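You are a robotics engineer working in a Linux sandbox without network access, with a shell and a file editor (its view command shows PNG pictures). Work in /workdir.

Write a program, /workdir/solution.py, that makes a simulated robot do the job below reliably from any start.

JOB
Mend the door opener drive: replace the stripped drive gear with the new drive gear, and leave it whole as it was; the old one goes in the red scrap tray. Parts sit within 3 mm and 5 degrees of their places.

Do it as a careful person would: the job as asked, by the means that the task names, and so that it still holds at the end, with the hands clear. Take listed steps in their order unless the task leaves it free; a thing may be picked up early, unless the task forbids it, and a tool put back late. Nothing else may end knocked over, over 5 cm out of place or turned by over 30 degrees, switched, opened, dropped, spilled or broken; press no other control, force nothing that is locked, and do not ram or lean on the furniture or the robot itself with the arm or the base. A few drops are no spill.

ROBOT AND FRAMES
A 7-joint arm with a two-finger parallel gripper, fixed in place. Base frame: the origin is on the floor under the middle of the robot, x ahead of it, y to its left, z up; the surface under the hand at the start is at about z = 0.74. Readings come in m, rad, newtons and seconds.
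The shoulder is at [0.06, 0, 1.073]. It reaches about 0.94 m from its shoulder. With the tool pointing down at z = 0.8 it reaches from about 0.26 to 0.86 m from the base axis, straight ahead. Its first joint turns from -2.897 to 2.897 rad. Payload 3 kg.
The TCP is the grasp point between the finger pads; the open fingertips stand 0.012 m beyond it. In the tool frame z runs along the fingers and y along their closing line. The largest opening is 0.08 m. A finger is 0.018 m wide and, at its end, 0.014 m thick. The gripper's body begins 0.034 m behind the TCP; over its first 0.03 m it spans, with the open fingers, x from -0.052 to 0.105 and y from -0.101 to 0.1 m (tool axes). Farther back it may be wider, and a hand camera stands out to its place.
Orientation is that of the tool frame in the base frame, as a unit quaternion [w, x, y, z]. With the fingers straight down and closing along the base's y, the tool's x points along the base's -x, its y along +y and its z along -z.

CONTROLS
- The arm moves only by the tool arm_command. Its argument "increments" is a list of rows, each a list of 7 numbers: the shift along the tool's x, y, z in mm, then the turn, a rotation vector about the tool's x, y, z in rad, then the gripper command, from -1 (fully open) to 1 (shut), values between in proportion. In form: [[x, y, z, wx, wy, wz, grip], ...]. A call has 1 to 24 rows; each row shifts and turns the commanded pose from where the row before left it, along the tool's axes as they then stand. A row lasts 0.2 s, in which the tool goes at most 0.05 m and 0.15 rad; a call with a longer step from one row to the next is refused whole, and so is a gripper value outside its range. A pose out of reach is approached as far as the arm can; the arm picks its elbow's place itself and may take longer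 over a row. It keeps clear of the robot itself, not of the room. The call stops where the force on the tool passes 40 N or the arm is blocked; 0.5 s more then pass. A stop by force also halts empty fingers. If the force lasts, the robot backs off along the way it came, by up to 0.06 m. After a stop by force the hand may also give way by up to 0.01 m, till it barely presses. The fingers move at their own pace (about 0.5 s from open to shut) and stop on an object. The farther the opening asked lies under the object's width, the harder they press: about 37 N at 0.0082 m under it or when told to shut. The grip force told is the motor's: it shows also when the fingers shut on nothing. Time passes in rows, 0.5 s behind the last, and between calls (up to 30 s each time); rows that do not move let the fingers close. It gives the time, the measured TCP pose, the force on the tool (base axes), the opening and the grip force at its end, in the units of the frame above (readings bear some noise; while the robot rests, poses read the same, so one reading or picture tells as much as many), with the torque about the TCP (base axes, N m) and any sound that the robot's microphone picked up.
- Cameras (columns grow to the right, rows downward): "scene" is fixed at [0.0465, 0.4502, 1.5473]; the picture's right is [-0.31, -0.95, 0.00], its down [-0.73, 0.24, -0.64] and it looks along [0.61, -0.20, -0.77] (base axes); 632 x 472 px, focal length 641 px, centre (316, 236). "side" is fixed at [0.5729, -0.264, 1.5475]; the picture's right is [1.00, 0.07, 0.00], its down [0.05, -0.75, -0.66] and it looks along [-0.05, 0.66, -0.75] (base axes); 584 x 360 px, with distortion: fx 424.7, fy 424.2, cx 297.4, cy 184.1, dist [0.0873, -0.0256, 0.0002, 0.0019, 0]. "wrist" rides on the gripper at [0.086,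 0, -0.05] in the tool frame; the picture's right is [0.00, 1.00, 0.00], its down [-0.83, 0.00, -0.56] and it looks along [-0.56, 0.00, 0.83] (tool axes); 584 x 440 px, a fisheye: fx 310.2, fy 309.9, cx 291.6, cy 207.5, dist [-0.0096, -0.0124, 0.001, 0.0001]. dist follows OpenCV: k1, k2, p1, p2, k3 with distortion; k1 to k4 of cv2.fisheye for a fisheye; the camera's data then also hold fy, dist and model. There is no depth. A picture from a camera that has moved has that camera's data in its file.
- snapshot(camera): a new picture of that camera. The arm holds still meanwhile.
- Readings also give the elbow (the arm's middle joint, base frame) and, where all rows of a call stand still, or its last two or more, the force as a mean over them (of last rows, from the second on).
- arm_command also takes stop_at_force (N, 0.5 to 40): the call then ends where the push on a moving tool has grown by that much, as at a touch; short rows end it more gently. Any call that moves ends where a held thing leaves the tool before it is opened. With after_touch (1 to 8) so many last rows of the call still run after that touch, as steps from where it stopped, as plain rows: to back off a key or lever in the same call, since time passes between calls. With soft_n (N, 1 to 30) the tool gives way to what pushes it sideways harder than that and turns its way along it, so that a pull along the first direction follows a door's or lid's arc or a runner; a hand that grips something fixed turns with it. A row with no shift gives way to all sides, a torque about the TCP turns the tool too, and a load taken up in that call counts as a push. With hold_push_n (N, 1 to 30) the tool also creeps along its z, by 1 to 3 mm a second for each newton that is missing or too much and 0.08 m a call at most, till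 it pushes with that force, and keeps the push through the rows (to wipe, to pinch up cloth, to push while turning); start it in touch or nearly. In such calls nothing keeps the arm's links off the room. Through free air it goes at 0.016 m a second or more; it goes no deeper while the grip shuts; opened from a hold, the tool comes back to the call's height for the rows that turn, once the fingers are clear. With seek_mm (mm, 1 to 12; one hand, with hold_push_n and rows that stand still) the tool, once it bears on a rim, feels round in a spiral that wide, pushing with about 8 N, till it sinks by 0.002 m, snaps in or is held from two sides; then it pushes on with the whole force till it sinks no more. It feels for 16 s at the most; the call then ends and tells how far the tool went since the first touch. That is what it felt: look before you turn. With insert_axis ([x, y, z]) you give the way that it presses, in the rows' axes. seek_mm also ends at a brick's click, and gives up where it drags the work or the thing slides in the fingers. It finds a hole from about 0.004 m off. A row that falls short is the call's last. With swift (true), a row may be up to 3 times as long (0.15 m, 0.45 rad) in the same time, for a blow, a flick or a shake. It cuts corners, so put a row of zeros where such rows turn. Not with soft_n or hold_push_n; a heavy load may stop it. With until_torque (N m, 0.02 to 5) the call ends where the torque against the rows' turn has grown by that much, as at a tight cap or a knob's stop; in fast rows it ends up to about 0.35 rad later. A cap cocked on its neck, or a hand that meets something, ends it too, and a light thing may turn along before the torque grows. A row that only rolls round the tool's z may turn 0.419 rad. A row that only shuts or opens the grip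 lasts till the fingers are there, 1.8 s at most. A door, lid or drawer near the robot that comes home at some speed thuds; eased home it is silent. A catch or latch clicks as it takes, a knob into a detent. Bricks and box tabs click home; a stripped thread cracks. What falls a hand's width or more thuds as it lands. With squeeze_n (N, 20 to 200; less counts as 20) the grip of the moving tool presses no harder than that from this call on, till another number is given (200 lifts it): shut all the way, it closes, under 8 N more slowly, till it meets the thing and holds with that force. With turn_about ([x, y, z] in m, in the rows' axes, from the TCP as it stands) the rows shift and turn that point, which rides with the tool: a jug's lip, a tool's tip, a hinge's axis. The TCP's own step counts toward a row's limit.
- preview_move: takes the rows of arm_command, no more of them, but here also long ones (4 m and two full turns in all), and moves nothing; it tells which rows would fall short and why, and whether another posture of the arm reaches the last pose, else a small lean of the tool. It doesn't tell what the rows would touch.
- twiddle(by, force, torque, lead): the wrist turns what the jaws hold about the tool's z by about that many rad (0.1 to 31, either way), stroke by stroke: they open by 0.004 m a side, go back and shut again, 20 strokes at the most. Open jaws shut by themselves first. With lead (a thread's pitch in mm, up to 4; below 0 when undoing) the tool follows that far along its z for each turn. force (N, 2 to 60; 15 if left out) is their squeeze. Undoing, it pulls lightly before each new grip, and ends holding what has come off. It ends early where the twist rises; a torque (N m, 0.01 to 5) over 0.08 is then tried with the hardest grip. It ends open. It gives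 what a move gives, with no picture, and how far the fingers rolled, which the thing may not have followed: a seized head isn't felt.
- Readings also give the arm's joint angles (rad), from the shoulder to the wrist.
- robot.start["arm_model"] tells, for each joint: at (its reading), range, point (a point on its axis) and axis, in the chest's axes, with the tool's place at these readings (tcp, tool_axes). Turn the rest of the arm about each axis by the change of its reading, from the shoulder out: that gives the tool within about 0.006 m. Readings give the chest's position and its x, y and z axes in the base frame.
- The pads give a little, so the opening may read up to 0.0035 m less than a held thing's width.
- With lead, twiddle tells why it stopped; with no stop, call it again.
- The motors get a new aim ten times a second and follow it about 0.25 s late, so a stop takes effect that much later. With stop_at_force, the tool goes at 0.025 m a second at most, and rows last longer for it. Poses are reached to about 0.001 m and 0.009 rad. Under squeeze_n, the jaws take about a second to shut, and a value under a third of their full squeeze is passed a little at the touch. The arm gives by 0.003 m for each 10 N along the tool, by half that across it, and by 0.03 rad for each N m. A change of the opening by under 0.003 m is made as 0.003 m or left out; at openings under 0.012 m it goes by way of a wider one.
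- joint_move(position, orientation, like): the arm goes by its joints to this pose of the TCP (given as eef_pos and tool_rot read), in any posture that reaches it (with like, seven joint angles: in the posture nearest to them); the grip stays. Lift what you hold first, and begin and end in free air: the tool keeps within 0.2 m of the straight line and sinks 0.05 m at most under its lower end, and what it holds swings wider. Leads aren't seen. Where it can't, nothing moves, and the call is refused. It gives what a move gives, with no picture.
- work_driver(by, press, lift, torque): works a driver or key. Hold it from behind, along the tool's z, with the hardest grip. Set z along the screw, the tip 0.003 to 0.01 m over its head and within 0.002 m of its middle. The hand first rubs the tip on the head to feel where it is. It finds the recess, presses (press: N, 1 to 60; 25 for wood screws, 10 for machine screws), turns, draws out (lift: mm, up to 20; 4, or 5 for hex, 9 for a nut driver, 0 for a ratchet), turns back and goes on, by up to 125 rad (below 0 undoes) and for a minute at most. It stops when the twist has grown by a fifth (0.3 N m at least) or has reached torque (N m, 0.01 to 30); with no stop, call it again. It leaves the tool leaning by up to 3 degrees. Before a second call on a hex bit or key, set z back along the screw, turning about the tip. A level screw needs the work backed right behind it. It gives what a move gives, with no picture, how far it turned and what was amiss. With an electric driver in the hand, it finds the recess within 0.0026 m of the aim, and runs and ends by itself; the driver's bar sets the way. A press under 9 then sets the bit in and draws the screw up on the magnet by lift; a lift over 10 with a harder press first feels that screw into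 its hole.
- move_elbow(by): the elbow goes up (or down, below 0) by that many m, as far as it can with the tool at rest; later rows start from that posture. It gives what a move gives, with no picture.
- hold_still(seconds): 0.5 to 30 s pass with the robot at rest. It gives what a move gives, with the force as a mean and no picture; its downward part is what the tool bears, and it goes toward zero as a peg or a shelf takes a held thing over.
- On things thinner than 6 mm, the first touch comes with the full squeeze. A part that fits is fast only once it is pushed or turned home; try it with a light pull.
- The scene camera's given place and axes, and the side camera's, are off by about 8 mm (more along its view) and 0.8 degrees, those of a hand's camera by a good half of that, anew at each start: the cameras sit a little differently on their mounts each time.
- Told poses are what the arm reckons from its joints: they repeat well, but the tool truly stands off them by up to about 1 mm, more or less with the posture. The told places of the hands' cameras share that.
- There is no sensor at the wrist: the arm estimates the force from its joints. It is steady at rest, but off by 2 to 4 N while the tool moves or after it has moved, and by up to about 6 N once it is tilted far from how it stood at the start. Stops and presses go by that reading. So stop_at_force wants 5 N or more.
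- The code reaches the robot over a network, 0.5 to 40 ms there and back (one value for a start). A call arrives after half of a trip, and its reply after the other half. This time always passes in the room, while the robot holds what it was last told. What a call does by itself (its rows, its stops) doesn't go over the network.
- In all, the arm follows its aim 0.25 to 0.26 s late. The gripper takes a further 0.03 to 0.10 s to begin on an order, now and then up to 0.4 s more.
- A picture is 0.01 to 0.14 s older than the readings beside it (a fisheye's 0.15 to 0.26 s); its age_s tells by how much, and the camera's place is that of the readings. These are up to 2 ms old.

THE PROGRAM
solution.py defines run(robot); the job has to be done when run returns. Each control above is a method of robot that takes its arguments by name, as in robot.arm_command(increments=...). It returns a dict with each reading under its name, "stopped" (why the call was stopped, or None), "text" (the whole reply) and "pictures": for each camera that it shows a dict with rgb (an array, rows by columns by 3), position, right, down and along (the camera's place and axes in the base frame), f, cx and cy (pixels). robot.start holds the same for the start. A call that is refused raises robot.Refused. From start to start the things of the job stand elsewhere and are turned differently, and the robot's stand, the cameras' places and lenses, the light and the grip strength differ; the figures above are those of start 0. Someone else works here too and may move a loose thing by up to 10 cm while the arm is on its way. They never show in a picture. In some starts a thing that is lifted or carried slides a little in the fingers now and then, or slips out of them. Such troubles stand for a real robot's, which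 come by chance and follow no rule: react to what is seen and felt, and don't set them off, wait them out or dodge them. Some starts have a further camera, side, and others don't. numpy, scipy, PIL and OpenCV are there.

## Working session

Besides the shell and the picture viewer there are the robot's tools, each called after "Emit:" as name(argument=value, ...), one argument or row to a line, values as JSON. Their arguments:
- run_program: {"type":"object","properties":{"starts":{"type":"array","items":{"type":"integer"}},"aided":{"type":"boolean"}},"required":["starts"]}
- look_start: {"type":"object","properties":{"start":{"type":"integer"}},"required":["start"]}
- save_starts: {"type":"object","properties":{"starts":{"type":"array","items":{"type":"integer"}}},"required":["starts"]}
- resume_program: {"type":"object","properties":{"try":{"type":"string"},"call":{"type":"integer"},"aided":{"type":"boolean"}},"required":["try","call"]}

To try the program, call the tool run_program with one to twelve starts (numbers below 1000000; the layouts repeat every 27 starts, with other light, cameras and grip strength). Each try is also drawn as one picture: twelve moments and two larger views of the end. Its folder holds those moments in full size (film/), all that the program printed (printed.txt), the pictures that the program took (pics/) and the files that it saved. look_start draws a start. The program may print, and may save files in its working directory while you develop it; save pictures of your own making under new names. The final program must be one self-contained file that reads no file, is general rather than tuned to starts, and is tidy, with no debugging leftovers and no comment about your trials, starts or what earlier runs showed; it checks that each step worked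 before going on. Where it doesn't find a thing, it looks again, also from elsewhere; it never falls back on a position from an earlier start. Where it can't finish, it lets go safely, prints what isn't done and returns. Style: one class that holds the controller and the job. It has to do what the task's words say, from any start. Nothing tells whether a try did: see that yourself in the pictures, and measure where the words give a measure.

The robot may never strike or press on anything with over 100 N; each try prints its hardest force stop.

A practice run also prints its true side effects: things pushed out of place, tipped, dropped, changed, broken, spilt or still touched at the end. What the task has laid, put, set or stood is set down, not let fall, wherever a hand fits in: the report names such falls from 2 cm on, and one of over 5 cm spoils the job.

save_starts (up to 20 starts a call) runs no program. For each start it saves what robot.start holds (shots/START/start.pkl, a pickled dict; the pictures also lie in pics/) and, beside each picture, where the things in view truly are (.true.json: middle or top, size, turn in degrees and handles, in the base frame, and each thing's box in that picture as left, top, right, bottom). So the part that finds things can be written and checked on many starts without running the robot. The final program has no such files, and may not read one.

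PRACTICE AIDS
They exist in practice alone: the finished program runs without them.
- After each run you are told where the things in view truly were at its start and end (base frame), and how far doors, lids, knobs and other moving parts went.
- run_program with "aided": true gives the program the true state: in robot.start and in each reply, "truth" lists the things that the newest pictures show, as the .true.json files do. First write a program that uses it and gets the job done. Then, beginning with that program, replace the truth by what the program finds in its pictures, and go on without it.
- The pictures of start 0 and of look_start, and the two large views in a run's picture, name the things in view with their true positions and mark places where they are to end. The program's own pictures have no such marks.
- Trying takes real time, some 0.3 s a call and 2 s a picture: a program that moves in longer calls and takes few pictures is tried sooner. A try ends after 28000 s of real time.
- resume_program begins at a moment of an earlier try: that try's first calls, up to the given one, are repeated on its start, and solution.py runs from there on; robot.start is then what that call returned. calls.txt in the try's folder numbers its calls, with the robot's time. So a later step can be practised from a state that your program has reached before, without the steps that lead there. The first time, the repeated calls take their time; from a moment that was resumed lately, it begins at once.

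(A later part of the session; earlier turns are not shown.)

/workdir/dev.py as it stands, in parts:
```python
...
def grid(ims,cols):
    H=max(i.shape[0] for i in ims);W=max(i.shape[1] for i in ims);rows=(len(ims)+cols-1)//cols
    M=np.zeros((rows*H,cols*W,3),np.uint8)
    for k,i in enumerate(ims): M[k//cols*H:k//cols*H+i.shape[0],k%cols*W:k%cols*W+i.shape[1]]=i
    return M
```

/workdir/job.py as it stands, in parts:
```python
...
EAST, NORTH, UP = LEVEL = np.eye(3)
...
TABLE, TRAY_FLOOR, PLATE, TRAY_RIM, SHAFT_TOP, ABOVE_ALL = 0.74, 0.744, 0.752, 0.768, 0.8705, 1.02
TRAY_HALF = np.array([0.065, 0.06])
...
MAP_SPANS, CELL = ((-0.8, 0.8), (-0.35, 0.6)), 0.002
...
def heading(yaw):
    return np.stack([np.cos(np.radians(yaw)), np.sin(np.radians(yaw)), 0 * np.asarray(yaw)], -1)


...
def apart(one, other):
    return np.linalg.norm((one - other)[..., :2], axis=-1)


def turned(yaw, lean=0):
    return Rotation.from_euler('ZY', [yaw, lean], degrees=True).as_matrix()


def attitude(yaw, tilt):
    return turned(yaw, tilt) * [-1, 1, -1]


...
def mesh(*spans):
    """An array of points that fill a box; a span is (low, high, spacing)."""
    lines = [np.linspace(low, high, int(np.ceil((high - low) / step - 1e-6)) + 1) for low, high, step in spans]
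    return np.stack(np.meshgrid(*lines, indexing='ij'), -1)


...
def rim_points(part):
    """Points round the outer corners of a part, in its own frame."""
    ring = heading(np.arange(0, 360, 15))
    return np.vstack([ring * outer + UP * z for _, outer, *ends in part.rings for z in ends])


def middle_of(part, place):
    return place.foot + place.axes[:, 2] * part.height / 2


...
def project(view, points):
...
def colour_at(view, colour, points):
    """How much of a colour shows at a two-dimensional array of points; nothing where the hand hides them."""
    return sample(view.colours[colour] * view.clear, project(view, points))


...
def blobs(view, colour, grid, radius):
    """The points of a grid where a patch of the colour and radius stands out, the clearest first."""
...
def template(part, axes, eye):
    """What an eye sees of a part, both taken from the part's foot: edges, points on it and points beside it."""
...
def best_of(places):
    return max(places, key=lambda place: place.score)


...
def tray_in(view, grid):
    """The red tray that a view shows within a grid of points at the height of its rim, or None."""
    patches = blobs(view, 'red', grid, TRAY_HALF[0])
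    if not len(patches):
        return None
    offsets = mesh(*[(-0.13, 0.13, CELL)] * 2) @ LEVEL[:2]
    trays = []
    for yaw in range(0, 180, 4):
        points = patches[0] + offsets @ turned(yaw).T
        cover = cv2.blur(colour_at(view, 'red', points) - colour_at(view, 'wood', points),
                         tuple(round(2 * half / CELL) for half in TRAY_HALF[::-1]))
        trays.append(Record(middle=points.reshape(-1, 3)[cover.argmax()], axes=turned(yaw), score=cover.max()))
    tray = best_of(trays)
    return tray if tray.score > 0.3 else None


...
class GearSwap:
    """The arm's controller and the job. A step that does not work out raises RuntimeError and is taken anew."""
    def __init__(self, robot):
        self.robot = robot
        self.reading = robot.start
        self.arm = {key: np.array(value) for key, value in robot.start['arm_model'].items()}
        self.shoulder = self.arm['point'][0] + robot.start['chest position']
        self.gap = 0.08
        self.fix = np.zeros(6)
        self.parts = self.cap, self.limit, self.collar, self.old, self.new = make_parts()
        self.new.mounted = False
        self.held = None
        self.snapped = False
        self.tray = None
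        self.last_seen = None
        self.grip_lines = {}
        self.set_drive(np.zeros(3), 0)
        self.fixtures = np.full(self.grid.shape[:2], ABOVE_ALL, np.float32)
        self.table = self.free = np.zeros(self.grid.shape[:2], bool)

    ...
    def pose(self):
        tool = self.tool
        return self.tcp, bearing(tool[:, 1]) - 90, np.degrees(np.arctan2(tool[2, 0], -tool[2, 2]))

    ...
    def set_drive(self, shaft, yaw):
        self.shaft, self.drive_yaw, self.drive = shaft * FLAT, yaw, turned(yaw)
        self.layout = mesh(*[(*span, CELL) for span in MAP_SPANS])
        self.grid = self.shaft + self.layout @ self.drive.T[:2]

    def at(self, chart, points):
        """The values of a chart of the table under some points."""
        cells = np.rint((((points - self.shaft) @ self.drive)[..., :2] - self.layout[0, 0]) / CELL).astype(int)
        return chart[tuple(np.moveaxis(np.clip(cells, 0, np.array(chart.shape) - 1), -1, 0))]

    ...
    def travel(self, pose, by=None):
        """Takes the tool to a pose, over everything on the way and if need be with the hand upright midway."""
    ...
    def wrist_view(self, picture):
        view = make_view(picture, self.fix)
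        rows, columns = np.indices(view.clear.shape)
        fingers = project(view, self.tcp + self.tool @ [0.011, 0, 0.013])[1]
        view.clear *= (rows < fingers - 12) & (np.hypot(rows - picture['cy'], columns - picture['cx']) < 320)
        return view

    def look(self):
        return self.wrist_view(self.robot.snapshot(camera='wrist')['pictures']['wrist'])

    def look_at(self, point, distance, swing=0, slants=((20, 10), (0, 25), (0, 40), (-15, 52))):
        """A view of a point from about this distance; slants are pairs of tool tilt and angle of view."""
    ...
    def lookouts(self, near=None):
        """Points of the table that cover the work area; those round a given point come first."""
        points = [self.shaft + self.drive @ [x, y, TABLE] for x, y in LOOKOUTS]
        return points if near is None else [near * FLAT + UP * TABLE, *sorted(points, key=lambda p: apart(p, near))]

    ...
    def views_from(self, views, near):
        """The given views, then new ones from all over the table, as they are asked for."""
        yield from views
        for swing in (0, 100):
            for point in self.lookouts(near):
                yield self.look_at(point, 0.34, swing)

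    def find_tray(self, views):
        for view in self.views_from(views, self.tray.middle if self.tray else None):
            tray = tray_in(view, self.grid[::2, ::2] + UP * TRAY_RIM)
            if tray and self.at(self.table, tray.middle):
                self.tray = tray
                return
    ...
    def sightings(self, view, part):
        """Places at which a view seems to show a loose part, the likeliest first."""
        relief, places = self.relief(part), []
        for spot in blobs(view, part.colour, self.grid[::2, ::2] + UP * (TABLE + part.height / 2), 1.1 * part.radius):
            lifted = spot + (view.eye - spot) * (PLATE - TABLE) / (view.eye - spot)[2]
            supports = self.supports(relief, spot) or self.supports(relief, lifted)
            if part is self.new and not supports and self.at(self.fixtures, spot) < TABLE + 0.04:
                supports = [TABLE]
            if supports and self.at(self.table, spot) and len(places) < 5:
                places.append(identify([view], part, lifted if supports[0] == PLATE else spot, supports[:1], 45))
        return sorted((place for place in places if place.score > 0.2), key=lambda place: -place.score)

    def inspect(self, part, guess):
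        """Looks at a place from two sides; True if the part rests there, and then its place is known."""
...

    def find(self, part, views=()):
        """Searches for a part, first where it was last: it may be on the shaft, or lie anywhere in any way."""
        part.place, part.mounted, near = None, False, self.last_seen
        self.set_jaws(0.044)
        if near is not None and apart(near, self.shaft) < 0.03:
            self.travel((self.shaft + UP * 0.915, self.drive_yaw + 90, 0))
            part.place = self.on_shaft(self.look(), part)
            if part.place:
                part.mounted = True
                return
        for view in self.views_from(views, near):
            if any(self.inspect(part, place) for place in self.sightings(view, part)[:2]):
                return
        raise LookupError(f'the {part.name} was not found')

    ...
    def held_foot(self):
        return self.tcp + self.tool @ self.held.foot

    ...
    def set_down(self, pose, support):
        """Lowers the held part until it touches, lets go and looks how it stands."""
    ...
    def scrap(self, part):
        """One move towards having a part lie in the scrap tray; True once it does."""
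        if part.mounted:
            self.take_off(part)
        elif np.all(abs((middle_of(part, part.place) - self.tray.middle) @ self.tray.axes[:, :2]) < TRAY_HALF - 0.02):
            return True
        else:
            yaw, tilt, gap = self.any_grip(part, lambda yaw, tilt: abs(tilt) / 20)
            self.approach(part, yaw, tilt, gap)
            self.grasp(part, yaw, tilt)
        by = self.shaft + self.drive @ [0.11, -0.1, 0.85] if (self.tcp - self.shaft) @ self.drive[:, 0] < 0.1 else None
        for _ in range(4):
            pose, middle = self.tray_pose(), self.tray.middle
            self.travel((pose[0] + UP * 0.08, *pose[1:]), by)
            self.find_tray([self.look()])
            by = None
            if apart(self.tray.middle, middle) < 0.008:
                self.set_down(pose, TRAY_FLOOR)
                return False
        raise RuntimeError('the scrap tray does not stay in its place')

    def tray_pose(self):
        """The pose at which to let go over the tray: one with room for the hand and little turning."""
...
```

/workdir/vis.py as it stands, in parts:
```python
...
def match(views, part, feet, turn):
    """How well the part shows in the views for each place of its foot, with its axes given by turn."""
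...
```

```bash
cd /workdir && cat runs/012_start0/trace.txt | grep -v -E '> travel|snap$' | cut -c1-170 | head -330
```

```text
> survey()
  > find_drive()
    > look_at([0.5  0.33 0.87], 0.3)
        #1 t=3 arm 12r  -> [0.5089, 0.3366, 1.0889] F[0.4, 0.0, 0.5] o0.0799  
    < look_at = view2
    fit P([0.4954 0.3229 0.861 ] lean 0 brg 0 sup 0.861 sc 1.06)
    > plate_yaw(view2, [0.4954 0.3229 0.861 ])
    < plate_yaw = (315, 0.8878)
    > look_at([0.4954 0.3229 0.752 ], 0.38)
        #3 t=5 arm 7r  -> [0.4937, 0.3219, 1.0523] F[0.4, -0.1, 0.4] o0.0799  
    < look_at = view4
    fit P([0.4949 0.323  0.861 ] lean 0 brg 0 sup 0.861 sc 0.97)
    > plate_yaw(view4, [0.4949 0.323  0.861 ])
    < plate_yaw = (315.4, 0.8979)
  < find_drive = view4
  > look_at([0.7088 0.0841 0.74  ], 0.38)
      #5 t=9 arm 16r  -> [0.7065, 0.0836, 1.0536] F[1.4, -0.1, -0.5] o0.0799  
  < look_at = view6
  > look_at([0.2675 0.4911 0.74  ], 0.38)
      #7 t=14 arm 24r  -> [0.2665, 0.4886, 1.052] F[-0.4, -1.2, -0.8] o0.0799  
      #8 t=15 arm 1r  -> [0.2666, 0.4885, 1.052] F[-0.5, -1.3, -0.9] o0.0799  
  < look_at = view9
  > look_at([0.4503 0.648  0.74  ], 0.38)
      #10 t=18 arm 11r  -> [0.4115, 0.5848, 1.05] F[0.7, -0.6, -0.2] o0.0799  
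  < look_at = view11
  > calibrate()
      #12 t=22 arm 16r  -> [0.494, 0.3231, 0.9197] F[-1.0, -0.3, 0.0] o0.0799  
      #14 t=27 arm 24r  -> [0.4942, 0.3229, 0.9197] F[0.6, -0.1, 0.2] o0.0799  
      #15 t=29 arm 7r  -> [0.494, 0.3232, 0.9196] F[-0.1, -0.3, -0.1] o0.0799  
      #17 t=32 arm 11r  -> [0.4949, 0.3224, 0.9606] F[0.0, 0.2, 0.4] o0.0799  
      #19 t=34 arm 7r  -> [0.495, 0.323, 0.9145] F[-1.5, -0.7, 0.3] o0.0799  
      #21 t=39 arm 23r  -> [0.4947, 0.3227, 0.9703] F[0.5, -0.2, 0.6] o0.0799  
      #23 t=41 arm 7r  -> [0.4949, 0.323, 0.9149] F[-0.3, -0.2, 0.9] o0.0799  
  > plate_yaw(view4, [0.4954 0.3253 0.    ])
  < plate_yaw = (315.4, 0.9002)
  > find_tray((view4, view6, view9, view11))
    > tray_in(view4, arr)
    < tray_in = tray([0.6865 0.132  0.768 ] 128 0.87)
  > find(new drive gear, (view4, view6, view9, view11))
    #25 t=43 arm 1r  -> [0.495, 0.323, 0.915] F[0.0, -0.3, 1.1] o0.044  
    > sightings(view4, new drive gear)
      > identify((view4), new drive gear, [0.5165 0.3966 0.7685], (0.752), 45)
      < identify = P([0.504  0.3865 0.7835] lean 90 brg 52 sup 0.752 sc 0.24)
      > identify((view4), new drive gear, [0.5717 0.3368 0.7685], (0.752), 45)
      < identify = P([0.5587 0.3407 0.7855] lean 136 brg 38 sup 0.752 sc 0.17)
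      > identify((view4), new drive gear, [0.443  0.3386 0.7685], (0.752), 45)
      < identify = P([0.4502 0.3319 0.7835] lean 90 brg -135 sup 0.752 sc 0.27)
      > identify((view4), new drive gear, [0.5037 0.2679 0.7685], (0.752), 45)
      < identify = P([0.5097 0.2724 0.7835] lean 90 brg -135 sup 0.752 sc 0.21)
      > identify((view4), new drive gear, [0.5009 0.5474 0.7565], (0.74), 45)
      < identify = P([0.5162 0.5486 0.7735] lean 136 brg -142 sup 0.740 sc 0.35)
    < sightings = (P([0.5162 0.5486 0.7735] lean 136 brg -142 sup 0.740 sc 0.35), P([0.4502 0.3319 0.7835] lean 90 brg -135 sup 0.752 sc 0.27), P([0.504  0.3865 0.7835] l
    > inspect(new drive gear, P([0.5162 0.5486 0.7735] lean 136 brg -142 sup 0.740 sc 0.35))
      > look_at([0.5072 0.5415 0.7616], 0.173, 0, ((0, 32), (0, 45), (-15, 52)))
          #26 t=48 arm 13r  -> [0.505, 0.5362, 0.8567] F[-0.9, 0.1, 0.5] o0.044  
      < look_at = view27
      > look_at([0.5072 0.5415 0.7616], 0.173, 110, ((0, 32), (0, 45), (-15, 52)))
          #28 t=52 arm 21r  -> [0.5125, 0.5404, 0.8586] F[-0.8, 0.3, 1.7] o0.044  
      < look_at = view29
      > identify((view27, view29), new drive gear, [0.5072 0.5415 0.7616], (0.74), 20)
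      < identify = P([0.5226 0.5553 0.773 ] lean 180 brg 0 sup 0.740 sc 0.29)
    < inspect = False
    > inspect(new drive gear, P([0.4502 0.3319 0.7835] lean 90 brg -135 sup 0.752 sc 0.27))
      > look_at([0.4385 0.3203 0.7835], 0.173, 0, ((0, 32), (0, 45), (-15, 52)))
          #30 t=58 arm 23r  -> [0.4346, 0.3163, 0.8798] F[-0.3, 0.3, 0.5] o0.044  
      < look_at = view31
      > look_at([0.4385 0.3203 0.7835], 0.173, 110, ((0, 32), (0, 45), (-15, 52)))
          #32 t=63 arm 21r  -> [0.4434, 0.3178, 0.8911] F[-1.3, -0.2, -0.5] o0.044  
      < look_at = view33
      > identify((view31, view33), new drive gear, [0.4385 0.3203 0.7835], (0.752), 20)
      < identify = P([0.4282 0.3314 0.7855] lean 136 brg -43 sup 0.752 sc 0.23)
    < inspect = False [1.1s]
    > sightings(view6, new drive gear)
      > identify((view6), new drive gear, [0.5207 0.556  0.7565], (0.74), 45)
      < identify = P([0.5199 0.5588 0.74  ] lean 0 brg 0 sup 0.740 sc 0.51)
      > identify((view6), new drive gear, [0.7934 0.3825 0.7565], (0.74), 45)
      < identify = P([0.7762 0.363  0.7715] lean 90 brg 52 sup 0.740 sc 0.22)
      > identify((view6), new drive gear, [0.647  0.2677 0.7685], (0.752), 45)
      < identify = P([0.6505 0.2637 0.785 ] lean 180 brg 0 sup 0.752 sc 0.26)
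      > identify((view6), new drive gear, [0.7944 0.6512 0.7565], (0.74), 45)
      < identify = P([0.784  0.6377 0.7715] lean 90 brg 45 sup 0.740 sc 0.16)
      > identify((view6), new drive gear, [0.7164 0.4753 0.7565], (0.74), 45)
      < identify = P([0.7012 0.4547 0.7715] lean 90 brg 52 sup 0.740 sc 0.20)
    < sightings = (P([0.5199 0.5588 0.74  ] lean 0 brg 0 sup 0.740 sc 0.51), P([0.6505 0.2637 0.785 ] lean 180 brg 0 sup 0.752 sc 0.26), P([0.7762 0.363  0.7715] lean 90 
    > inspect(new drive gear, P([0.5199 0.5588 0.74  ] lean 0 brg 0 sup 0.740 sc 0.51))
      > look_at([0.5199 0.5588 0.7565], 0.173, 0, ((0, 32), (0, 45), (-15, 52)))
          #34 t=70 arm 20r  -> [0.5156, 0.5544, 0.8525] F[-1.0, -0.6, 0.6] o0.044  
      < look_at = view35
      > look_at([0.5199 0.5588 0.7565], 0.173, 110, ((0, 32), (0, 45), (-15, 52)))
          #36 t=74 arm 21r  -> [0.5255, 0.5566, 0.8531] F[-0.3, -1.1, -0.6] o0.044  
      < look_at = view37
      > identify((view35, view37), new drive gear, [0.5199 0.5588 0.7565], (0.74), 20)
      < identify = P([0.5207 0.5608 0.74  ] lean 0 brg 0 sup 0.740 sc 0.63)
    < inspect = True
> persist(set_aside, retainer cap)
  > set_aside(retainer cap)
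    > take_off(retainer cap)
      > approach(retainer cap, 405.4, 0, 0.041)
          #38 t=80 arm 22r  -> [0.4955, 0.3252, 0.9251] F[-0.2, -0.8, 1.5] o0.041  
        > confirm(retainer cap, view39)
          > on_shaft(view39, retainer cap)
          < on_shaft = P([0.4954 0.3253 0.8607] lean 0 brg 0 sup 0.858 sc 0.86)
        < confirm = 0.000336
      < approach = view39
      > grasp(retainer cap, 405.4, 0)
        #40 t=82 arm 5r {'stop_at_force': 10} -> [0.4954, 0.3255, 0.8941] F[-0.4, 0.0, -0.1] o0.041  
        #41 t=84 arm 5r {'stop_at_force': 8} -> [0.4955, 0.3251, 0.8749] F[-0.4, 0.1, 1.2] o0.041  
        #42 t=85 arm 1r  -> [0.4951, 0.3254, 0.8751] F[-2.5, 1.7, 1.8] o0.0218  
        > draw_off()
          #43 t=88 arm 12r  -> [0.4956, 0.3254, 0.9022] F[-0.6, -0.4, -0.7] o0.0218  pop
    > park(405.4)
      > put_down(<lambda>)
          #44 t=92 arm 18r  -> [0.3836, 0.4619, 0.7948] F[1.5, 0.2, 0.2] o0.0218  
        > set_down(([0.3826 0.4616 0.7545], 405.4, 0.4054), 0.74)
          #45 t=94 arm 4r {'stop_at_force': 6} -> [0.3831, 0.4615, 0.773] F[-0.5, -1.2, 0.9] o0.0218  
          #46 t=96 arm 9r {'stop_at_force': 6} -> [0.3825, 0.462, 0.7541] F[0.3, -0.5, 1.6] o0.0218 stopped in row 9: the force on the tool changed by as much as was aske
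          > let_go(0.0398)
            #47 t=97 arm 1r  -> [0.3825, 0.462, 0.754] F[0.4, -0.2, 0.7] o0.0399  
            #48 t=99 arm 7r  -> [0.3824, 0.4615, 0.804] F[0.1, -0.9, -0.3] o0.0399  
          > confirm(retainer cap, view49)
            fit P([0.3826 0.4621 0.74  ] lean 0 brg -0 sup 0.740 sc 1.03)
          < confirm = 9.051e-05
  < set_aside = False
  > set_aside(retainer cap)
  < set_aside = True
> persist(set_aside, limit gear)
  > set_aside(limit gear)
    > take_off(limit gear)
      > approach(limit gear, 405.4, 0, 0.038)
          #50 t=102 arm 12r  -> [0.4954, 0.3251, 0.9103] F[-0.6, -0.5, 1.5] o0.037  
        > confirm(limit gear, view51)
          > on_shaft(view51, limit gear)
          < on_shaft = P([0.4954 0.3253 0.8384] lean 0 brg 0 sup 0.841 sc 0.40)
        < confirm = 0.000636
      < approach = view51
      > grasp(limit gear, 405.4, 0)
        #52 t=104 arm 3r {'stop_at_force': 10} -> [0.4957, 0.3255, 0.894] F[-0.1, 0.3, 0.3] o0.037  
        #53 t=106 arm 8r {'stop_at_force': 8} -> [0.4959, 0.3257, 0.8601] F[0.5, -0.9, 0.4] o0.037  
        #54 t=106 arm 1r  -> [0.4959, 0.3257, 0.8602] F[0.7, -1.0, 0.4] o0.0202  
        > draw_off()
          #55 t=110 arm 15r  -> [0.4961, 0.3254, 0.9104] F[0.6, -0.3, -0.4] o0.0202  
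    > park(405.4)
      > put_down(<lambda>)
          #56 t=114 arm 19r  -> [0.6092, 0.4637, 0.8011] F[-0.9, -0.6, 0.4] o0.0202  
        > set_down(([0.6095 0.4637 0.7619], 405.4, -0.2374), 0.74)
          #57 t=116 arm 4r {'stop_at_force': 6} -> [0.6094, 0.4642, 0.7797] F[0.4, 0.1, 0.0] o0.0202  
          #58 t=118 arm 9r {'stop_at_force': 6} -> [0.6107, 0.4642, 0.7612] F[0.2, -0.1, 1.4] o0.0202 stopped in row 9: the force on the tool changed by as much as was as
          > let_go(0.0382)
            #59 t=120 arm 1r  -> [0.6107, 0.4642, 0.7612] F[0.3, -0.2, 1.1] o0.0381  
            #60 t=121 arm 7r  -> [0.611, 0.4638, 0.8107] F[0.6, -0.5, 0.3] o0.0381  
          > confirm(limit gear, view61)
            fit P([0.611 0.464 0.74 ] lean 0 brg -0 sup 0.740 sc 0.65)
          < confirm = 0.0008899
  < set_aside = False
  > set_aside(limit gear)
  < set_aside = True
> persist(set_aside, shaft collar)
  > set_aside(shaft collar)
    > take_off(shaft collar)
      > approach(shaft collar, 405.4, 0, 0.039)
          #62 t=124 arm 12r  -> [0.4948, 0.3256, 0.9045] F[-0.8, -1.1, 1.2] o0.0381  
        > confirm(shaft collar, view63)
          > on_shaft(view63, shaft collar)
          < on_shaft = P([0.4954 0.3253 0.823 ] lean 0 brg 0 sup 0.825 sc 0.57)
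        < confirm = 4.4e-05
      < approach = view63
      > grasp(shaft collar, 405.4, 0)
        #64 t=126 arm 3r {'stop_at_force': 10} -> [0.4957, 0.3254, 0.8953] F[0.3, 0.2, 1.5] o0.0381  
        #65 t=129 arm 13r {'stop_at_force': 8} -> [0.4951, 0.3252, 0.8398] F[-0.2, -1.0, 0.7] o0.0381  
        #66 t=130 arm 1r  -> [0.4955, 0.3251, 0.8398] F[-0.1, -0.6, 0.9] o0.0207  
        > draw_off()
          #67 t=134 arm 17r  -> [0.495, 0.3247, 0.9057] F[-0.5, -0.7, 0.7] o0.0207  
    > park(405.4)
      > put_down(<lambda>)
          #68 t=138 arm 18r  -> [0.4734, 0.4857, 0.7964] F[0.5, -1.4, -0.4] o0.0207  
        > set_down(([0.473  0.4849 0.7568], 405.4, 0.1671), 0.74)
          #69 t=140 arm 4r {'stop_at_force': 6} -> [0.4732, 0.4841, 0.7746] F[-0.1, -0.6, 0.1] o0.0207  
          #70 t=142 arm 9r {'stop_at_force': 6} -> [0.4731, 0.4855, 0.7568] F[0.0, -0.9, 1.3] o0.0207 stopped in row 9: the force on the tool changed by as much as was as
          > let_go(0.0387)
            #71 t=143 arm 1r  -> [0.4731, 0.4855, 0.7568] F[0.2, -0.8, 0.8] o0.0386  
            #72 t=145 arm 7r  -> [0.4734, 0.4855, 0.8061] F[-0.5, 0.3, 0.3] o0.0386  
          > confirm(shaft collar, view73)
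            fit P([0.4737 0.4861 0.74  ] lean 0 brg -0 sup 0.740 sc 1.19)
          < confirm = 0.0008045
  < set_aside = False
  > set_aside(shaft collar)
  < set_aside = True
> persist(scrap, stripped drive gear)
  > scrap(stripped drive gear)
    > take_off(stripped drive gear)
      > approach(stripped drive gear, 520.4, 40, 0.038)
          #74 t=150 arm 23r  -> [0.4918, 0.3273, 0.9054] F[-0.8, 0.4, 0.1] o0.0386  
        > confirm(stripped drive gear, view75)
          > on_shaft(view75, stripped drive gear)
          < on_shaft = P([0.4954 0.3253 0.7911] lean 0 brg 0 sup 0.790 sc 0.46)
        < confirm = 0.001108
      < approach = view75
      > grasp(stripped drive gear, 520.4, 40)
        #76 t=152 arm 3r {'stop_at_force': 10} -> [0.4916, 0.3267, 0.8945] F[-0.4, -0.8, 1.3] o0.0386  
        #77 t=156 arm 16r {'stop_at_force': 8} -> [0.4916, 0.3263, 0.8238] F[-0.7, -0.3, 0.4] o0.0386  
        #78 t=157 arm 1r  -> [0.4916, 0.3263, 0.8238] F[-0.6, -0.4, 0.7] o0.0281  
        > draw_off()
          #79 t=161 arm 21r  -> [0.4924, 0.3252, 0.9216] F[-0.3, 0.3, 0.6] o0.0281  
    > tray_pose()
    < tray_pose = ([0.6904 0.1314 0.7767], -8.104, 40.19)
      #80 t=167 arm 24r  -> [0.6326, 0.1459, 0.8561] F[0.0, 0.4, 0.1] o0.0281  
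      #81 t=169 arm 7r  -> [0.6901, 0.1315, 0.856] F[1.1, -0.4, 0.1] o0.0281  
    > find_tray((view82))
      > tray_in(view82, arr)
      > look_at([0.6865 0.132  0.74  ], 0.34, 0)
          #83 t=172 arm 14r  -> [0.6911, 0.1337, 0.9978] F[0.2, -0.2, -0.1] o0.0281  
      < look_at = view84
      > tray_in(view84, arr)
      < tray_in = tray([0.6873 0.1293 0.768 ] 128 0.68)
    > set_down(([0.6904 0.1314 0.7767], -8.104, 40.19), 0.744)
      #85 t=181 arm 22r {'stop_at_force': 6} -> [0.6907, 0.132, 0.7951] F[0.5, 0.5, 0.1] o0.0281  
      #86 t=184 arm 9r {'stop_at_force': 6} -> [0.6907, 0.1318, 0.7781] F[1.0, 0.1, 1.4] o0.0281 stopped in row 8: the force on the tool changed by as much as was asked; 
      > let_go(0.0461)
        #87 t=184 arm 1r  -> [0.6907, 0.1318, 0.778] F[1.1, 0.2, 0.8] o0.0461  
        #88 t=186 arm 7r  -> [0.6908, 0.1314, 0.8286] F[0.6, 0.3, 0.6] o0.0461  
      > confirm(stripped drive gear, view89)
        fit P([0.6876 0.1326 0.744 ] lean 0 brg 0 sup 0.744 sc 0.68)
      < confirm = 0.0008334
  < scrap = False [1.2s]
  > scrap(stripped drive gear)
  < scrap = True
> persist(mount, new drive gear)
  > mount(new drive gear)
    > set_aside(new drive gear)
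    < set_aside = True
    > look_at([0.5207 0.5608 0.7565], 0.15)
        #90 t=191 arm 21r  -> [0.5334, 0.5777, 0.8413] F[-0.4, 0.5, 0.1] o0.0461  
    < look_at = view91
    > confirm(new drive gear, view91)
      fit P([0.5208 0.5602 0.74  ] lean 0 brg 0 sup 0.740 sc 0.71)
    < confirm = 0.0006076
    > keyway_yaw(view91, new drive gear)
    < keyway_yaw = 32
    > choose_grip(new drive gear, ((0, 327, 40), (0.6, 321, 40), (0.6, 333, 40)))
    < choose_grip = (327, 40, 0.046)
    > approach(new drive gear, 327, 40, 0.046)
        #92 t=196 arm 19r  -> [0.5244, 0.5574, 0.8223] F[1.3, 0.0, 0.1] o0.0461  
      > confirm(new drive gear, view93)
        fit P([0.521  0.5607 0.74  ] lean 0 brg 0 sup 0.740 sc 0.90)
      < confirm = 0.0005582
    < approach = view93
    > keyway_yaw(view93, new drive gear)
    < keyway_yaw = 30
    > grasp(new drive gear, 327, 40)
      #94 t=197 arm 4r {'stop_at_force': 10} -> [0.5237, 0.5584, 0.7974] F[1.7, -0.1, -0.2] o0.0461  
      #95 t=198 arm 2r  -> [0.5245, 0.5589, 0.7983] F[1.7, -0.2, -0.3] o0.0461  
      #96 t=200 arm 7r {'stop_at_force': 8} -> [0.524, 0.5582, 0.7723] F[1.3, 0.3, 0.4] o0.0461  
      #97 t=201 arm 1r  -> [0.5242, 0.558, 0.7726] F[1.1, -0.1, 1.0] o0.0281  
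      #98 t=202 arm 5r  -> [0.5249, 0.5582, 0.7838] F[-0.1, -1.0, -0.5] o0.0281  
    > insert(522.8, 40)
        #99 t=208 arm 24r  -> [0.4668, 0.3624, 0.9028] F[-0.4, 0.1, -0.3] o0.0281  
        #100 t=211 arm 14r  -> [0.4903, 0.3267, 0.9229] F[-1.5, -0.7, -0.8] o0.0281  
      > check_hold(view101)
        fit P([0.4945 0.3256 0.8897] lean 1 brg -147 sup 0.000 sc 0.37)
      < check_hold = True
      #102 t=213 arm 5r {'stop_at_force': 7} -> [0.4908, 0.3251, 0.9075] F[-0.4, -0.8, -0.6] o0.0281  
      #103 t=214 arm 2r  -> [0.4912, 0.326, 0.9075] F[-0.6, -0.8, -0.7] o0.0281  
      #104 t=219 arm 24r {'stop_at_force': 7} -> [0.4912, 0.3264, 0.8453] F[-2.5, 0.8, -0.3] o0.0281 stopped in row 23: the force on the tool changed by as much as was as
      #105 t=221 arm 10r {'stop_at_force': 7} -> [0.4913, 0.3263, 0.8223] F[-2.2, -0.1, 1.6] o0.0281 stopped in row 10: the force on the tool changed by as much as was as
      > let_go(0.04)
        #106 t=222 arm 1r  -> [0.4913, 0.3263, 0.8223] F[-0.9, -0.4, 0.7] o0.04  
        #107 t=225 arm 10r  -> [0.4909, 0.3263, 0.9112] F[-0.2, -0.3, 1.4] o0.04  
      > confirm(new drive gear, view108)
        > on_shaft(view108, new drive gear)
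        < on_shaft = P([0.4954 0.3253 0.7896] lean 0 brg 0 sup 0.793 sc 0.32)
      < confirm = 0.000412
  < mount = False [1.1s]
  > mount(new drive gear)
  < mount = True
> persist(mount, shaft collar)
  > mount(shaft collar)
    > set_aside(shaft collar)
    < set_aside = True
    > choose_grip(shaft collar, ((2.75, 240.4, 0), (2.5, 255.4, 0), (2.25, 270.4, 0), (2, 285.4, 0), (1.75, 300.4, 0), (1.5, 315.4, 0)))
    < choose_grip = (405.4, 0, 0.039)
    > approach(shaft collar, 405.4, 0, 0.039)
        #109 t=230 arm 23r  -> [0.474, 0.4858, 0.8068] F[0.0, 0.1, -0.1] o0.04  
      > confirm(shaft collar, view110)
        fit P([0.4734 0.4863 0.74  ] lean 0 brg -0 sup 0.740 sc 1.16)
      < confirm = 0.0002884
    < approach = view110
    > grasp(shaft collar, 405.4, 0)
      #111 t=232 arm 4r {'stop_at_force': 10} -> [0.473, 0.486, 0.7818] F[-0.5, -0.8, 0.5] o0.04  
      #112 t=233 arm 2r  -> [0.473, 0.486, 0.782] F[-0.5, -0.9, 0.5] o0.04  
      #113 t=234 arm 2r  -> [0.4744, 0.4867, 0.782] F[-1.0, -0.2, -0.4] o0.04  
      #114 t=235 arm 2r  -> [0.4735, 0.4859, 0.7821] F[-0.1, -0.6, 0.4] o0.04  
      #115 t=237 arm 7r {'stop_at_force': 8} -> [0.4729, 0.4866, 0.757] F[0.6, -0.5, 1.2] o0.04  
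      #116 t=238 arm 1r  -> [0.4728, 0.4866, 0.757] F[0.5, -0.4, 1.2] o0.0207  
      #117 t=240 arm 5r  -> [0.4725, 0.4863, 0.7692] F[0.4, -1.1, 0.6] o0.0207  
    > insert(405.4, 0)
        #118 t=244 arm 20r  -> [0.4941, 0.3265, 0.9076] F[-0.2, 0.6, 1.0] o0.0207  
      > check_hold(view119)
        fit P([0.4943 0.3265 0.8908] lean 1 brg 124 sup 0.000 sc 1.04)
      < check_hold = True
      #120 t=246 arm 5r {'stop_at_force': 7} -> [0.4959, 0.3251, 0.892] F[-0.1, -0.1, 1.1] o0.0207  
      #121 t=247 arm 2r  -> [0.496, 0.3251, 0.8921] F[-0.2, -0.1, 1.2] o0.0207  
      #122 t=248 arm 2r  -> [0.4946, 0.3241, 0.891] F[-1.0, 0.0, 1.0] o0.0207  
      #123 t=248 arm 2r  -> [0.4953, 0.3255, 0.8911] F[-0.6, -0.1, 0.8] o0.0207  
      #124 t=253 arm 20r {'stop_at_force': 7} -> [0.4958, 0.3254, 0.84] F[-0.3, -0.7, 0.7] o0.0207 stopped in row 20: the force on the tool changed by as much as was aske
      > let_go(0.033)
        #125 t=254 arm 1r  -> [0.4958, 0.3254, 0.84] F[-0.1, -0.7, 0.3] o0.0328  
        #126 t=256 arm 9r  -> [0.496, 0.3253, 0.9119] F[-0.6, 0.0, 0.8] o0.0328  
      > confirm(shaft collar, view127)
        > on_shaft(view127, shaft collar)
        < on_shaft = P([0.4954 0.3253 0.8235] lean 0 brg 0 sup 0.821 sc 0.44)
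      < confirm = 0.00048
  < mount = False
  > mount(shaft collar)
  < mount = True
> persist(mount, limit gear)
  > mount(limit gear)
    > set_aside(limit gear)
    < set_aside = True
    > choose_grip(limit gear, ((2.75, 240.4, 0), (2.5, 255.4, 0), (2.25, 270.4, 0), (2, 285.4, 0), (1.75, 300.4, 0), (1.5, 315.4, 0)))
    < choose_grip = (405.4, 0, 0.038)
    > approach(limit gear, 405.4, 0, 0.038)
        #128 t=260 arm 12r  -> [0.6114, 0.4648, 0.8115] F[0.2, -0.3, 1.4] o0.0377  
      > confirm(limit gear, view129)
        fit P([0.6109 0.4639 0.74  ] lean 0 brg -0 sup 0.740 sc 0.66)
      < confirm = 0.0002176
    < approach = view129
    > grasp(limit gear, 405.4, 0)
      #130 t=262 arm 4r {'stop_at_force': 10} -> [0.6109, 0.464, 0.787] F[0.2, -0.4, 0.4] o0.0377  
      #131 t=263 arm 7r {'stop_at_force': 8} -> [0.6104, 0.4637, 0.762] F[-0.4, -0.7, 0.7] o0.0377  
      #132 t=264 arm 1r  -> [0.6103, 0.4639, 0.7623] F[-0.3, -0.4, 0.5] o0.0202  
```

View /workdir/runs/012_start0/film.png

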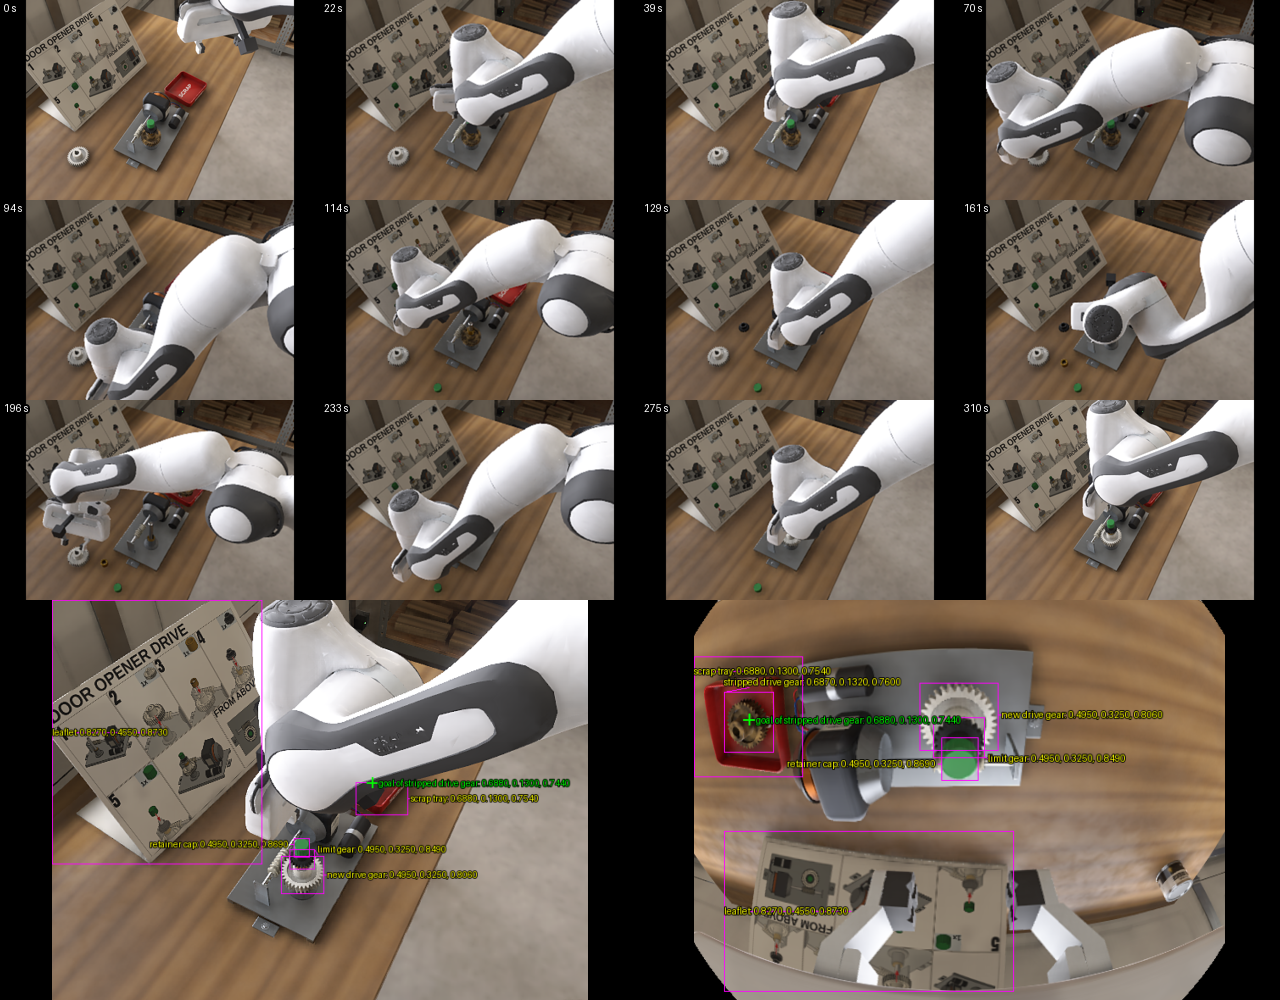

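```bash
cd /workdir && cat > dv.py <<'E'
import pickle, glob, time, sys
import numpy as np, cv2
import job
from job import *
from tracer import fmt
np.set_printoptions(precision=4,suppress=True,linewidth=200)
def load(run): return {e['no']:e for e in pickle.load(open(f'runs/{run}/log.pkl','rb'))}
class Fake:
    class Refused(Exception): pass
    def __init__(s,k): s.start=pickle.load(open(f'shots/{k%27}/start.pkl','rb'))
def restore(run):
    j=GearSwap(Fake(0)); j.__dict__.update(pickle.load(open(f'runs/{run}/state.pkl','rb'))); j.set_drive(j.shaft,j.drive_yaw); return j
def view_of(j,e):
    j.reading=dict(eef_pos=e['p'],tool_rot=e['rot'],opening=e['opening']); v=j.wrist_view(e['pic']); return v
def bgr(v): return v.picture['rgb'][:,:,::-1].copy()
def gray(a): return np.dstack([np.clip(a*255,0,255).astype(np.uint8)]*3)
def label(im,s):
    im=im.copy(); cv2.putText(im,s,(3,13),0,.42,(0,0,0),3); cv2.putText(im,s,(3,13),0,.42,(0,255,255),1); return im
def overlay(view,part,place,size=260,gamma=.7,dots=True):
    foot,turn=place.foot,place.axes
    c=project(view,foot+turn[:,2]*part.height/2);half=np.hypot(part.radius,part.height/2)*1.6/np.linalg.norm(view.eye-foot)*view.picture['f'];k=size/2/half
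    M=np.array([[k,0,size/2-k*c[0]],[0,k,size/2-k*c[1]]]);im=cv2.warpAffine(bgr(view),M,(size,size),flags=cv2.INTER_CUBIC)
    im=(255*(im/255.)**gamma).astype(np.uint8);sh=template(part,turn,view.eye-foot)
    if dots:
        for q in project(view,foot+sh.points)@M[:,:2].T+M[:,2]: cv2.circle(im,(int(round(q[0])),int(round(q[1]))),1,(0,0,255),-1)
    return im
def tiles(ims,cols):
    H=max(i.shape[0] for i in ims);W=max(i.shape[1] for i in ims);rows=(len(ims)+cols-1)//cols
    M=np.zeros((rows*H,cols*W,3),np.uint8)
    for k,i in enumerate(ims): M[k//cols*H:k//cols*H+i.shape[0],k%cols*W:k%cols*W+i.shape[1]]=i
    return M
def truth(e): return {t['name']:t for t in (e['truth'] or [])}
E
cat > o3.py <<'E'
from dv import *
L=load('012_start0'); j=restore('012_start0'); ims=[]
for n in (4,9,11,82):
    v=view_of(j,L[n]); ims+=[bgr(v),gray(v.colours['white']*v.clear if n!=82 else v.colours['red']*v.clear)]
cv2.imwrite('v/a.png',cv2.resize(tiles(ims,4),None,fx=.75,fy=.75,interpolation=cv2.INTER_AREA))
x,y=np.moveaxis(j.layout,-1,0)
im=np.dstack([j.table*90,j.free*120,np.clip((j.fixtures-.74)/.28*255,0,255)]).astype(np.uint8)
cv2.imwrite('v/b.png',im.transpose(1,0,2)[::-1].copy())
E
python o3.py
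```

```text
(no output)
```

View /workdir/v/a.png

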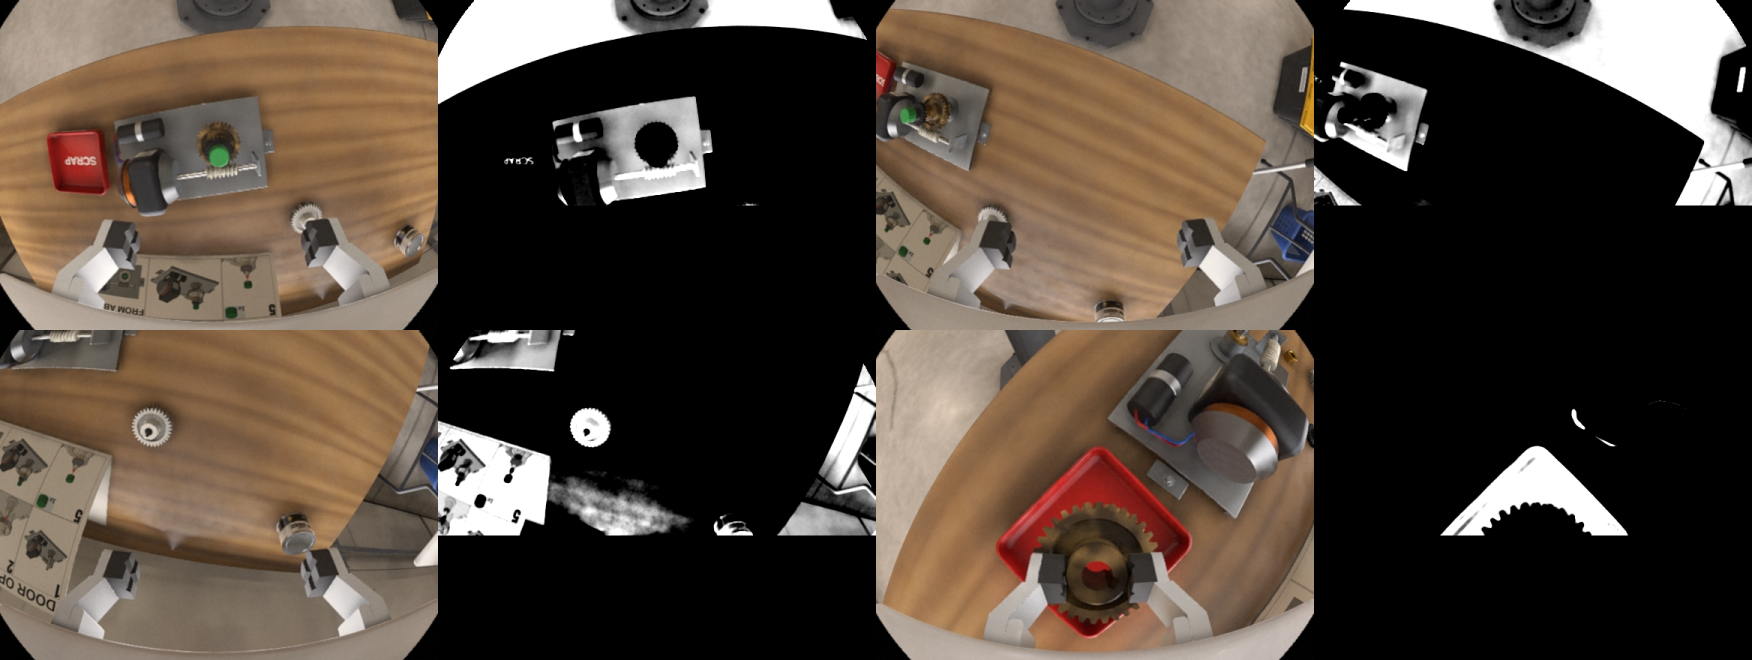

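View /workdir/v/b.png

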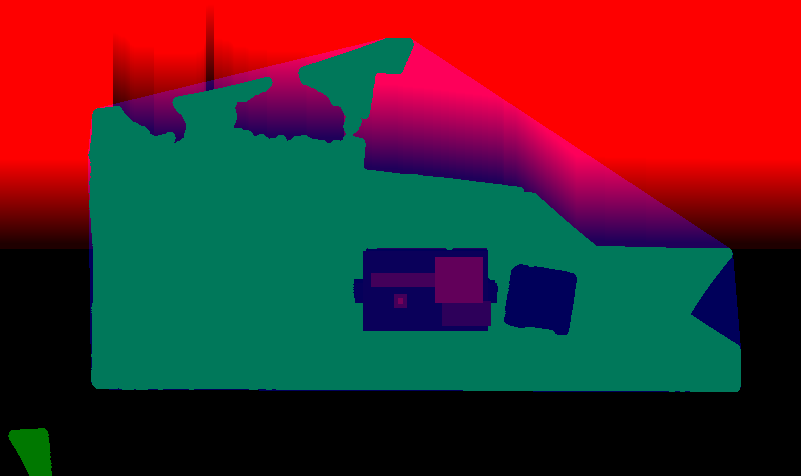

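```bash
cd /workdir && python - <<'E'
import re
s=open('job.py').read()
def rep(a,b):
    global s
    assert s.count(a)==1,(s.count(a),a)
    s=s.replace(a,b)
rep("""    patches = blobs(view, 'red', grid, TRAY_HALF[0])
    if not len(patches):
        return None
    offsets = mesh(*[(-0.13, 0.13, CELL)] * 2) @ LEVEL[:2]
    trays = []
    for yaw in range(0, 180, 4):
        points = patches[0] + offsets @ turned(yaw).T
        cover = cv2.blur(colour_at(view, 'red', points) - colour_at(view, 'wood', points),
                         tuple(round(2 * half / CELL) for half in TRAY_HALF[::-1]))
        trays.append(Record(middle=points.reshape(-1, 3)[cover.argmax()], axes=turned(yaw), score=cover.max()))
    tray = best_of(trays)
    return tray if tray.score > 0.3 else None
""","""    reddest = grid.reshape(-1, 3)[cv2.GaussianBlur(colour_at(view, 'red', grid), (0, 0), 8).argmax()]
    offsets = mesh(*[(-0.13, 0.13, CELL)] * 2) @ LEVEL[:2]
    trays = []
    for yaw in range(0, 180, 4):
        points = reddest + offsets @ turned(yaw).T
        cover = cv2.blur(colour_at(view, 'red', points) - colour_at(view, 'wood', points) / 2,
                         tuple(round(2 * half / CELL) for half in TRAY_HALF[::-1]))
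        trays.append(Record(middle=points.reshape(-1, 3)[cover.argmax()], axes=turned(yaw), score=cover.max()))
    return best_of(trays)
""")
rep('''"""The red tray that a view shows within a grid of points at the height of its rim, or None."""''','''"""The likeliest place of the red tray within a grid of points at the height of its rim."""''')
rep("""        view.clear *= (rows < fingers - 12) & (np.hypot(rows - picture['cy'], columns - picture['cx']) < 320)
""","""        view.clear *= (rows < fingers - 12) & (np.hypot(rows - picture['cy'], columns - picture['cx']) < 320)
        if self.held:
            outline = project(view, self.held_foot() + rim_points(self.held.part) @ (self.tool @ self.held.axes).T)
            cv2.fillConvexPoly(view.clear, cv2.convexHull(outline.astype(np.int32)), 0)
""")
rep('''        """The given views, then new ones from all over the table, as they are asked for."""
        yield from views
        for swing in (0, 100):
            for point in self.lookouts(near):
                yield self.look_at(point, 0.34, swing)

    def find_tray(self, views):
        for view in self.views_from(views, self.tray.middle if self.tray else None):
            tray = tray_in(view, self.grid[::2, ::2] + UP * TRAY_RIM)
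            if tray and self.at(self.table, tray.middle):
''','''        """Lists of views: the given ones, then new ones from all over the table, as they are asked for."""
        if views:
            yield views
        for swing in (0, 100):
            for point in self.lookouts(near):
                yield [self.look_at(point, 0.34, swing)]

    def find_tray(self, given):
        for views in self.views_from(given, self.tray.middle if self.tray else None):
            tray = best_of(tray_in(view, self.grid[::2, ::2] + UP * TRAY_RIM) for view in views)
            if tray.score > 0.1 and self.at(self.table, tray.middle):
''')
rep('''        """Places at which a view seems to show a loose part, the likeliest first."""''','''        """Places at which a view seems to show a loose part."""''')
rep("""        return sorted((place for place in places if place.score > 0.2), key=lambda place: -place.score)
""","""        return [place for place in places if place.score > 0.2]
""")
rep("""    def find(self, part, views=()):""","""    def find(self, part, given=()):""")
rep("""        for view in self.views_from(views, near):
            if any(self.inspect(part, place) for place in self.sightings(view, part)[:2]):
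                return
""","""        for views in self.views_from(given, near):
            places = [place for view in views for place in self.sightings(view, part)]
            if any(self.inspect(part, place) for place in sorted(places, key=lambda place: -place.score)[:2]):
                return
""")
rep("""        self.last_seen = None
        self.grip_lines""","""        self.last_seen = None
        self.keyway = None
        self.grip_lines""")
open('job.py','w').write(s)
E
cat > tr.py <<'E'
import sys,re,glob
KEEP=re.compile(r'PRINT|Traceback|Error|> (persist|stand_up|restage|find\(|insert|park)|< inspect|cpu|HEARD|stopped.*(left|block|40)|snap$ZZ')
for pat in sys.argv[1:]:
  for d in sorted(glob.glob('runs/'+pat),key=lambda d:int(d.split('start')[1])):
    L=open(d+'/trace.txt').read().split('\n'); out=[]; last=''; no=''
    for i,l in enumerate(L):
        l=l.strip()
        m=re.match(r'#(\d+)',l)
        if m: no=m.group(1)
        if l.startswith('< identify'): last=l
        if l.startswith('> persist'): out.append('\n  '+re.sub(r'.*\((\w+), (\w+).*',r'\1:\2',l)+f'@{no}')
        elif l.startswith('PRINT'): out.append(f'[{no}: '+l[6:].replace('Trying again: ','')[:90]+']')
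        elif l.startswith('< inspect'):
            m=re.search(r'P\(\[(.*?)\] lean (\S+) brg (\S+) sup (\S+) sc (\S+)\)',last)
            out.append(f"insp{'+' if 'True' in l else '-'}@{no}({' '.join('%.3f'%float(x) for x in m.group(1).split()[:2])} L{m.group(2)} {m.group(4)[2:]} {m.group(5)})")
        elif re.match(r'> (stand_up|restage|find\()',l): out.append(l[2:].split('(')[0])
        elif 'Traceback' in l: out.append('TRACEBACK')
        elif l.startswith('cpu'): out.append(l)
    t=' '.join(out); t=re.sub(r'(\n  \w+:\w+@\d+ )+(?=\n)','',t)
    print(d[5:],t)
E
python tr.py '012*'
cat > o3.py <<'E'
from dv import *
L=load('012_start0'); j=restore('012_start0'); ims=[]
for n in (4,6,9,11,82,84,89):
    j.held=Record(part=j.old,foot=np.array([0,0,-.0325])+heading(j.drive_yaw+205)*-0.004,axes=LEVEL) if n in(82,84) else None
    if j.held:
        T=attitude(j.drive_yaw+205,40); j.held.foot=j.held.foot@T; j.held.axes=T.T
    v=view_of(j,L[n]); t=time.time(); print(n,fmt(tray_in(v,j.grid[::2,::2]+UP*TRAY_RIM)),time.time()-t)
E
python o3.py
```

```text
012_start0 find insp-@29(0.523 0.555 L180 740 0.29) insp-@33(0.428 0.331 L136 752 0.23) insp+@37(0.521 0.561 L0 740 0.63) 
  mount:retainer@140 [161: The drive is mended and the stripped gear is in the scrap tray.] cpu 13
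4 tray([0.6877 0.1311 0.768 ] 128 0.89) 0.06966519355773926
6 tray([0.6874 0.1276 0.768 ] 128 0.89) 0.06885552406311035
9 tray([0.669  0.1526 0.768 ] 128 0.32) 0.06878161430358887
11 tray([0.9569 0.3507 0.768 ] 0 0.00) 0.06757616996765137
82 tray([0.6886 0.138  0.768 ] 36 0.28) 0.07188224792480469
84 tray([0.6873 0.1293 0.768 ] 128 0.78) 0.07076239585876465
89 tray([0.6891 0.1384 0.768 ] 36 0.29) 0.06830167770385742
```

```bash
cd /workdir && cat > ed.py <<'E'
s=open('/workdir/job.py').read()
def rep(a,b):
    global s
    assert s.count(a)==1,(s.count(a),a)
    s=s.replace(a,b)
def save(): open('/workdir/job.py','w').write(s)
E
python - <<'E'
from ed import *
rep("def find_tray(self, given):","def find_tray(self, given=()):")
rep("tray.score > 0.1 and self.at(self.table","tray.score > 0.42 and self.at(self.table")
rep("""        elif np.all(abs((middle_of(part, part.place) - self.tray.middle) @ self.tray.axes[:, :2]) < TRAY_HALF - 0.02):
            return True
        else:
""","""        else:
            self.find_tray()
            if np.all(abs((middle_of(part, part.place) - self.tray.middle) @ self.tray.axes[:, :2]) < TRAY_HALF - 0.02):
                return True
""")
rep("""            pose, middle = self.tray_pose(), self.tray.middle
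            self.travel((pose[0] + UP * 0.08, *pose[1:]), by)
            self.find_tray([self.look()])
            by = None
            if apart(self.tray.middle, middle) < 0.008:
                self.set_down(pose, TRAY_FLOOR)
                return False
""","""            pose = self.tray_pose()
            self.travel((pose[0] + UP * 0.08, *pose[1:]), by)
            seen, by = tray_in(self.look(), self.grid[::2, ::2] + UP * TRAY_RIM), None
            if seen.score > 0.1 and apart(seen.middle, self.tray.middle) < 0.016:
                self.set_down(pose, TRAY_FLOOR)
                return False
            self.find_tray()
""")
save()
E
```

```text
(no output)
```

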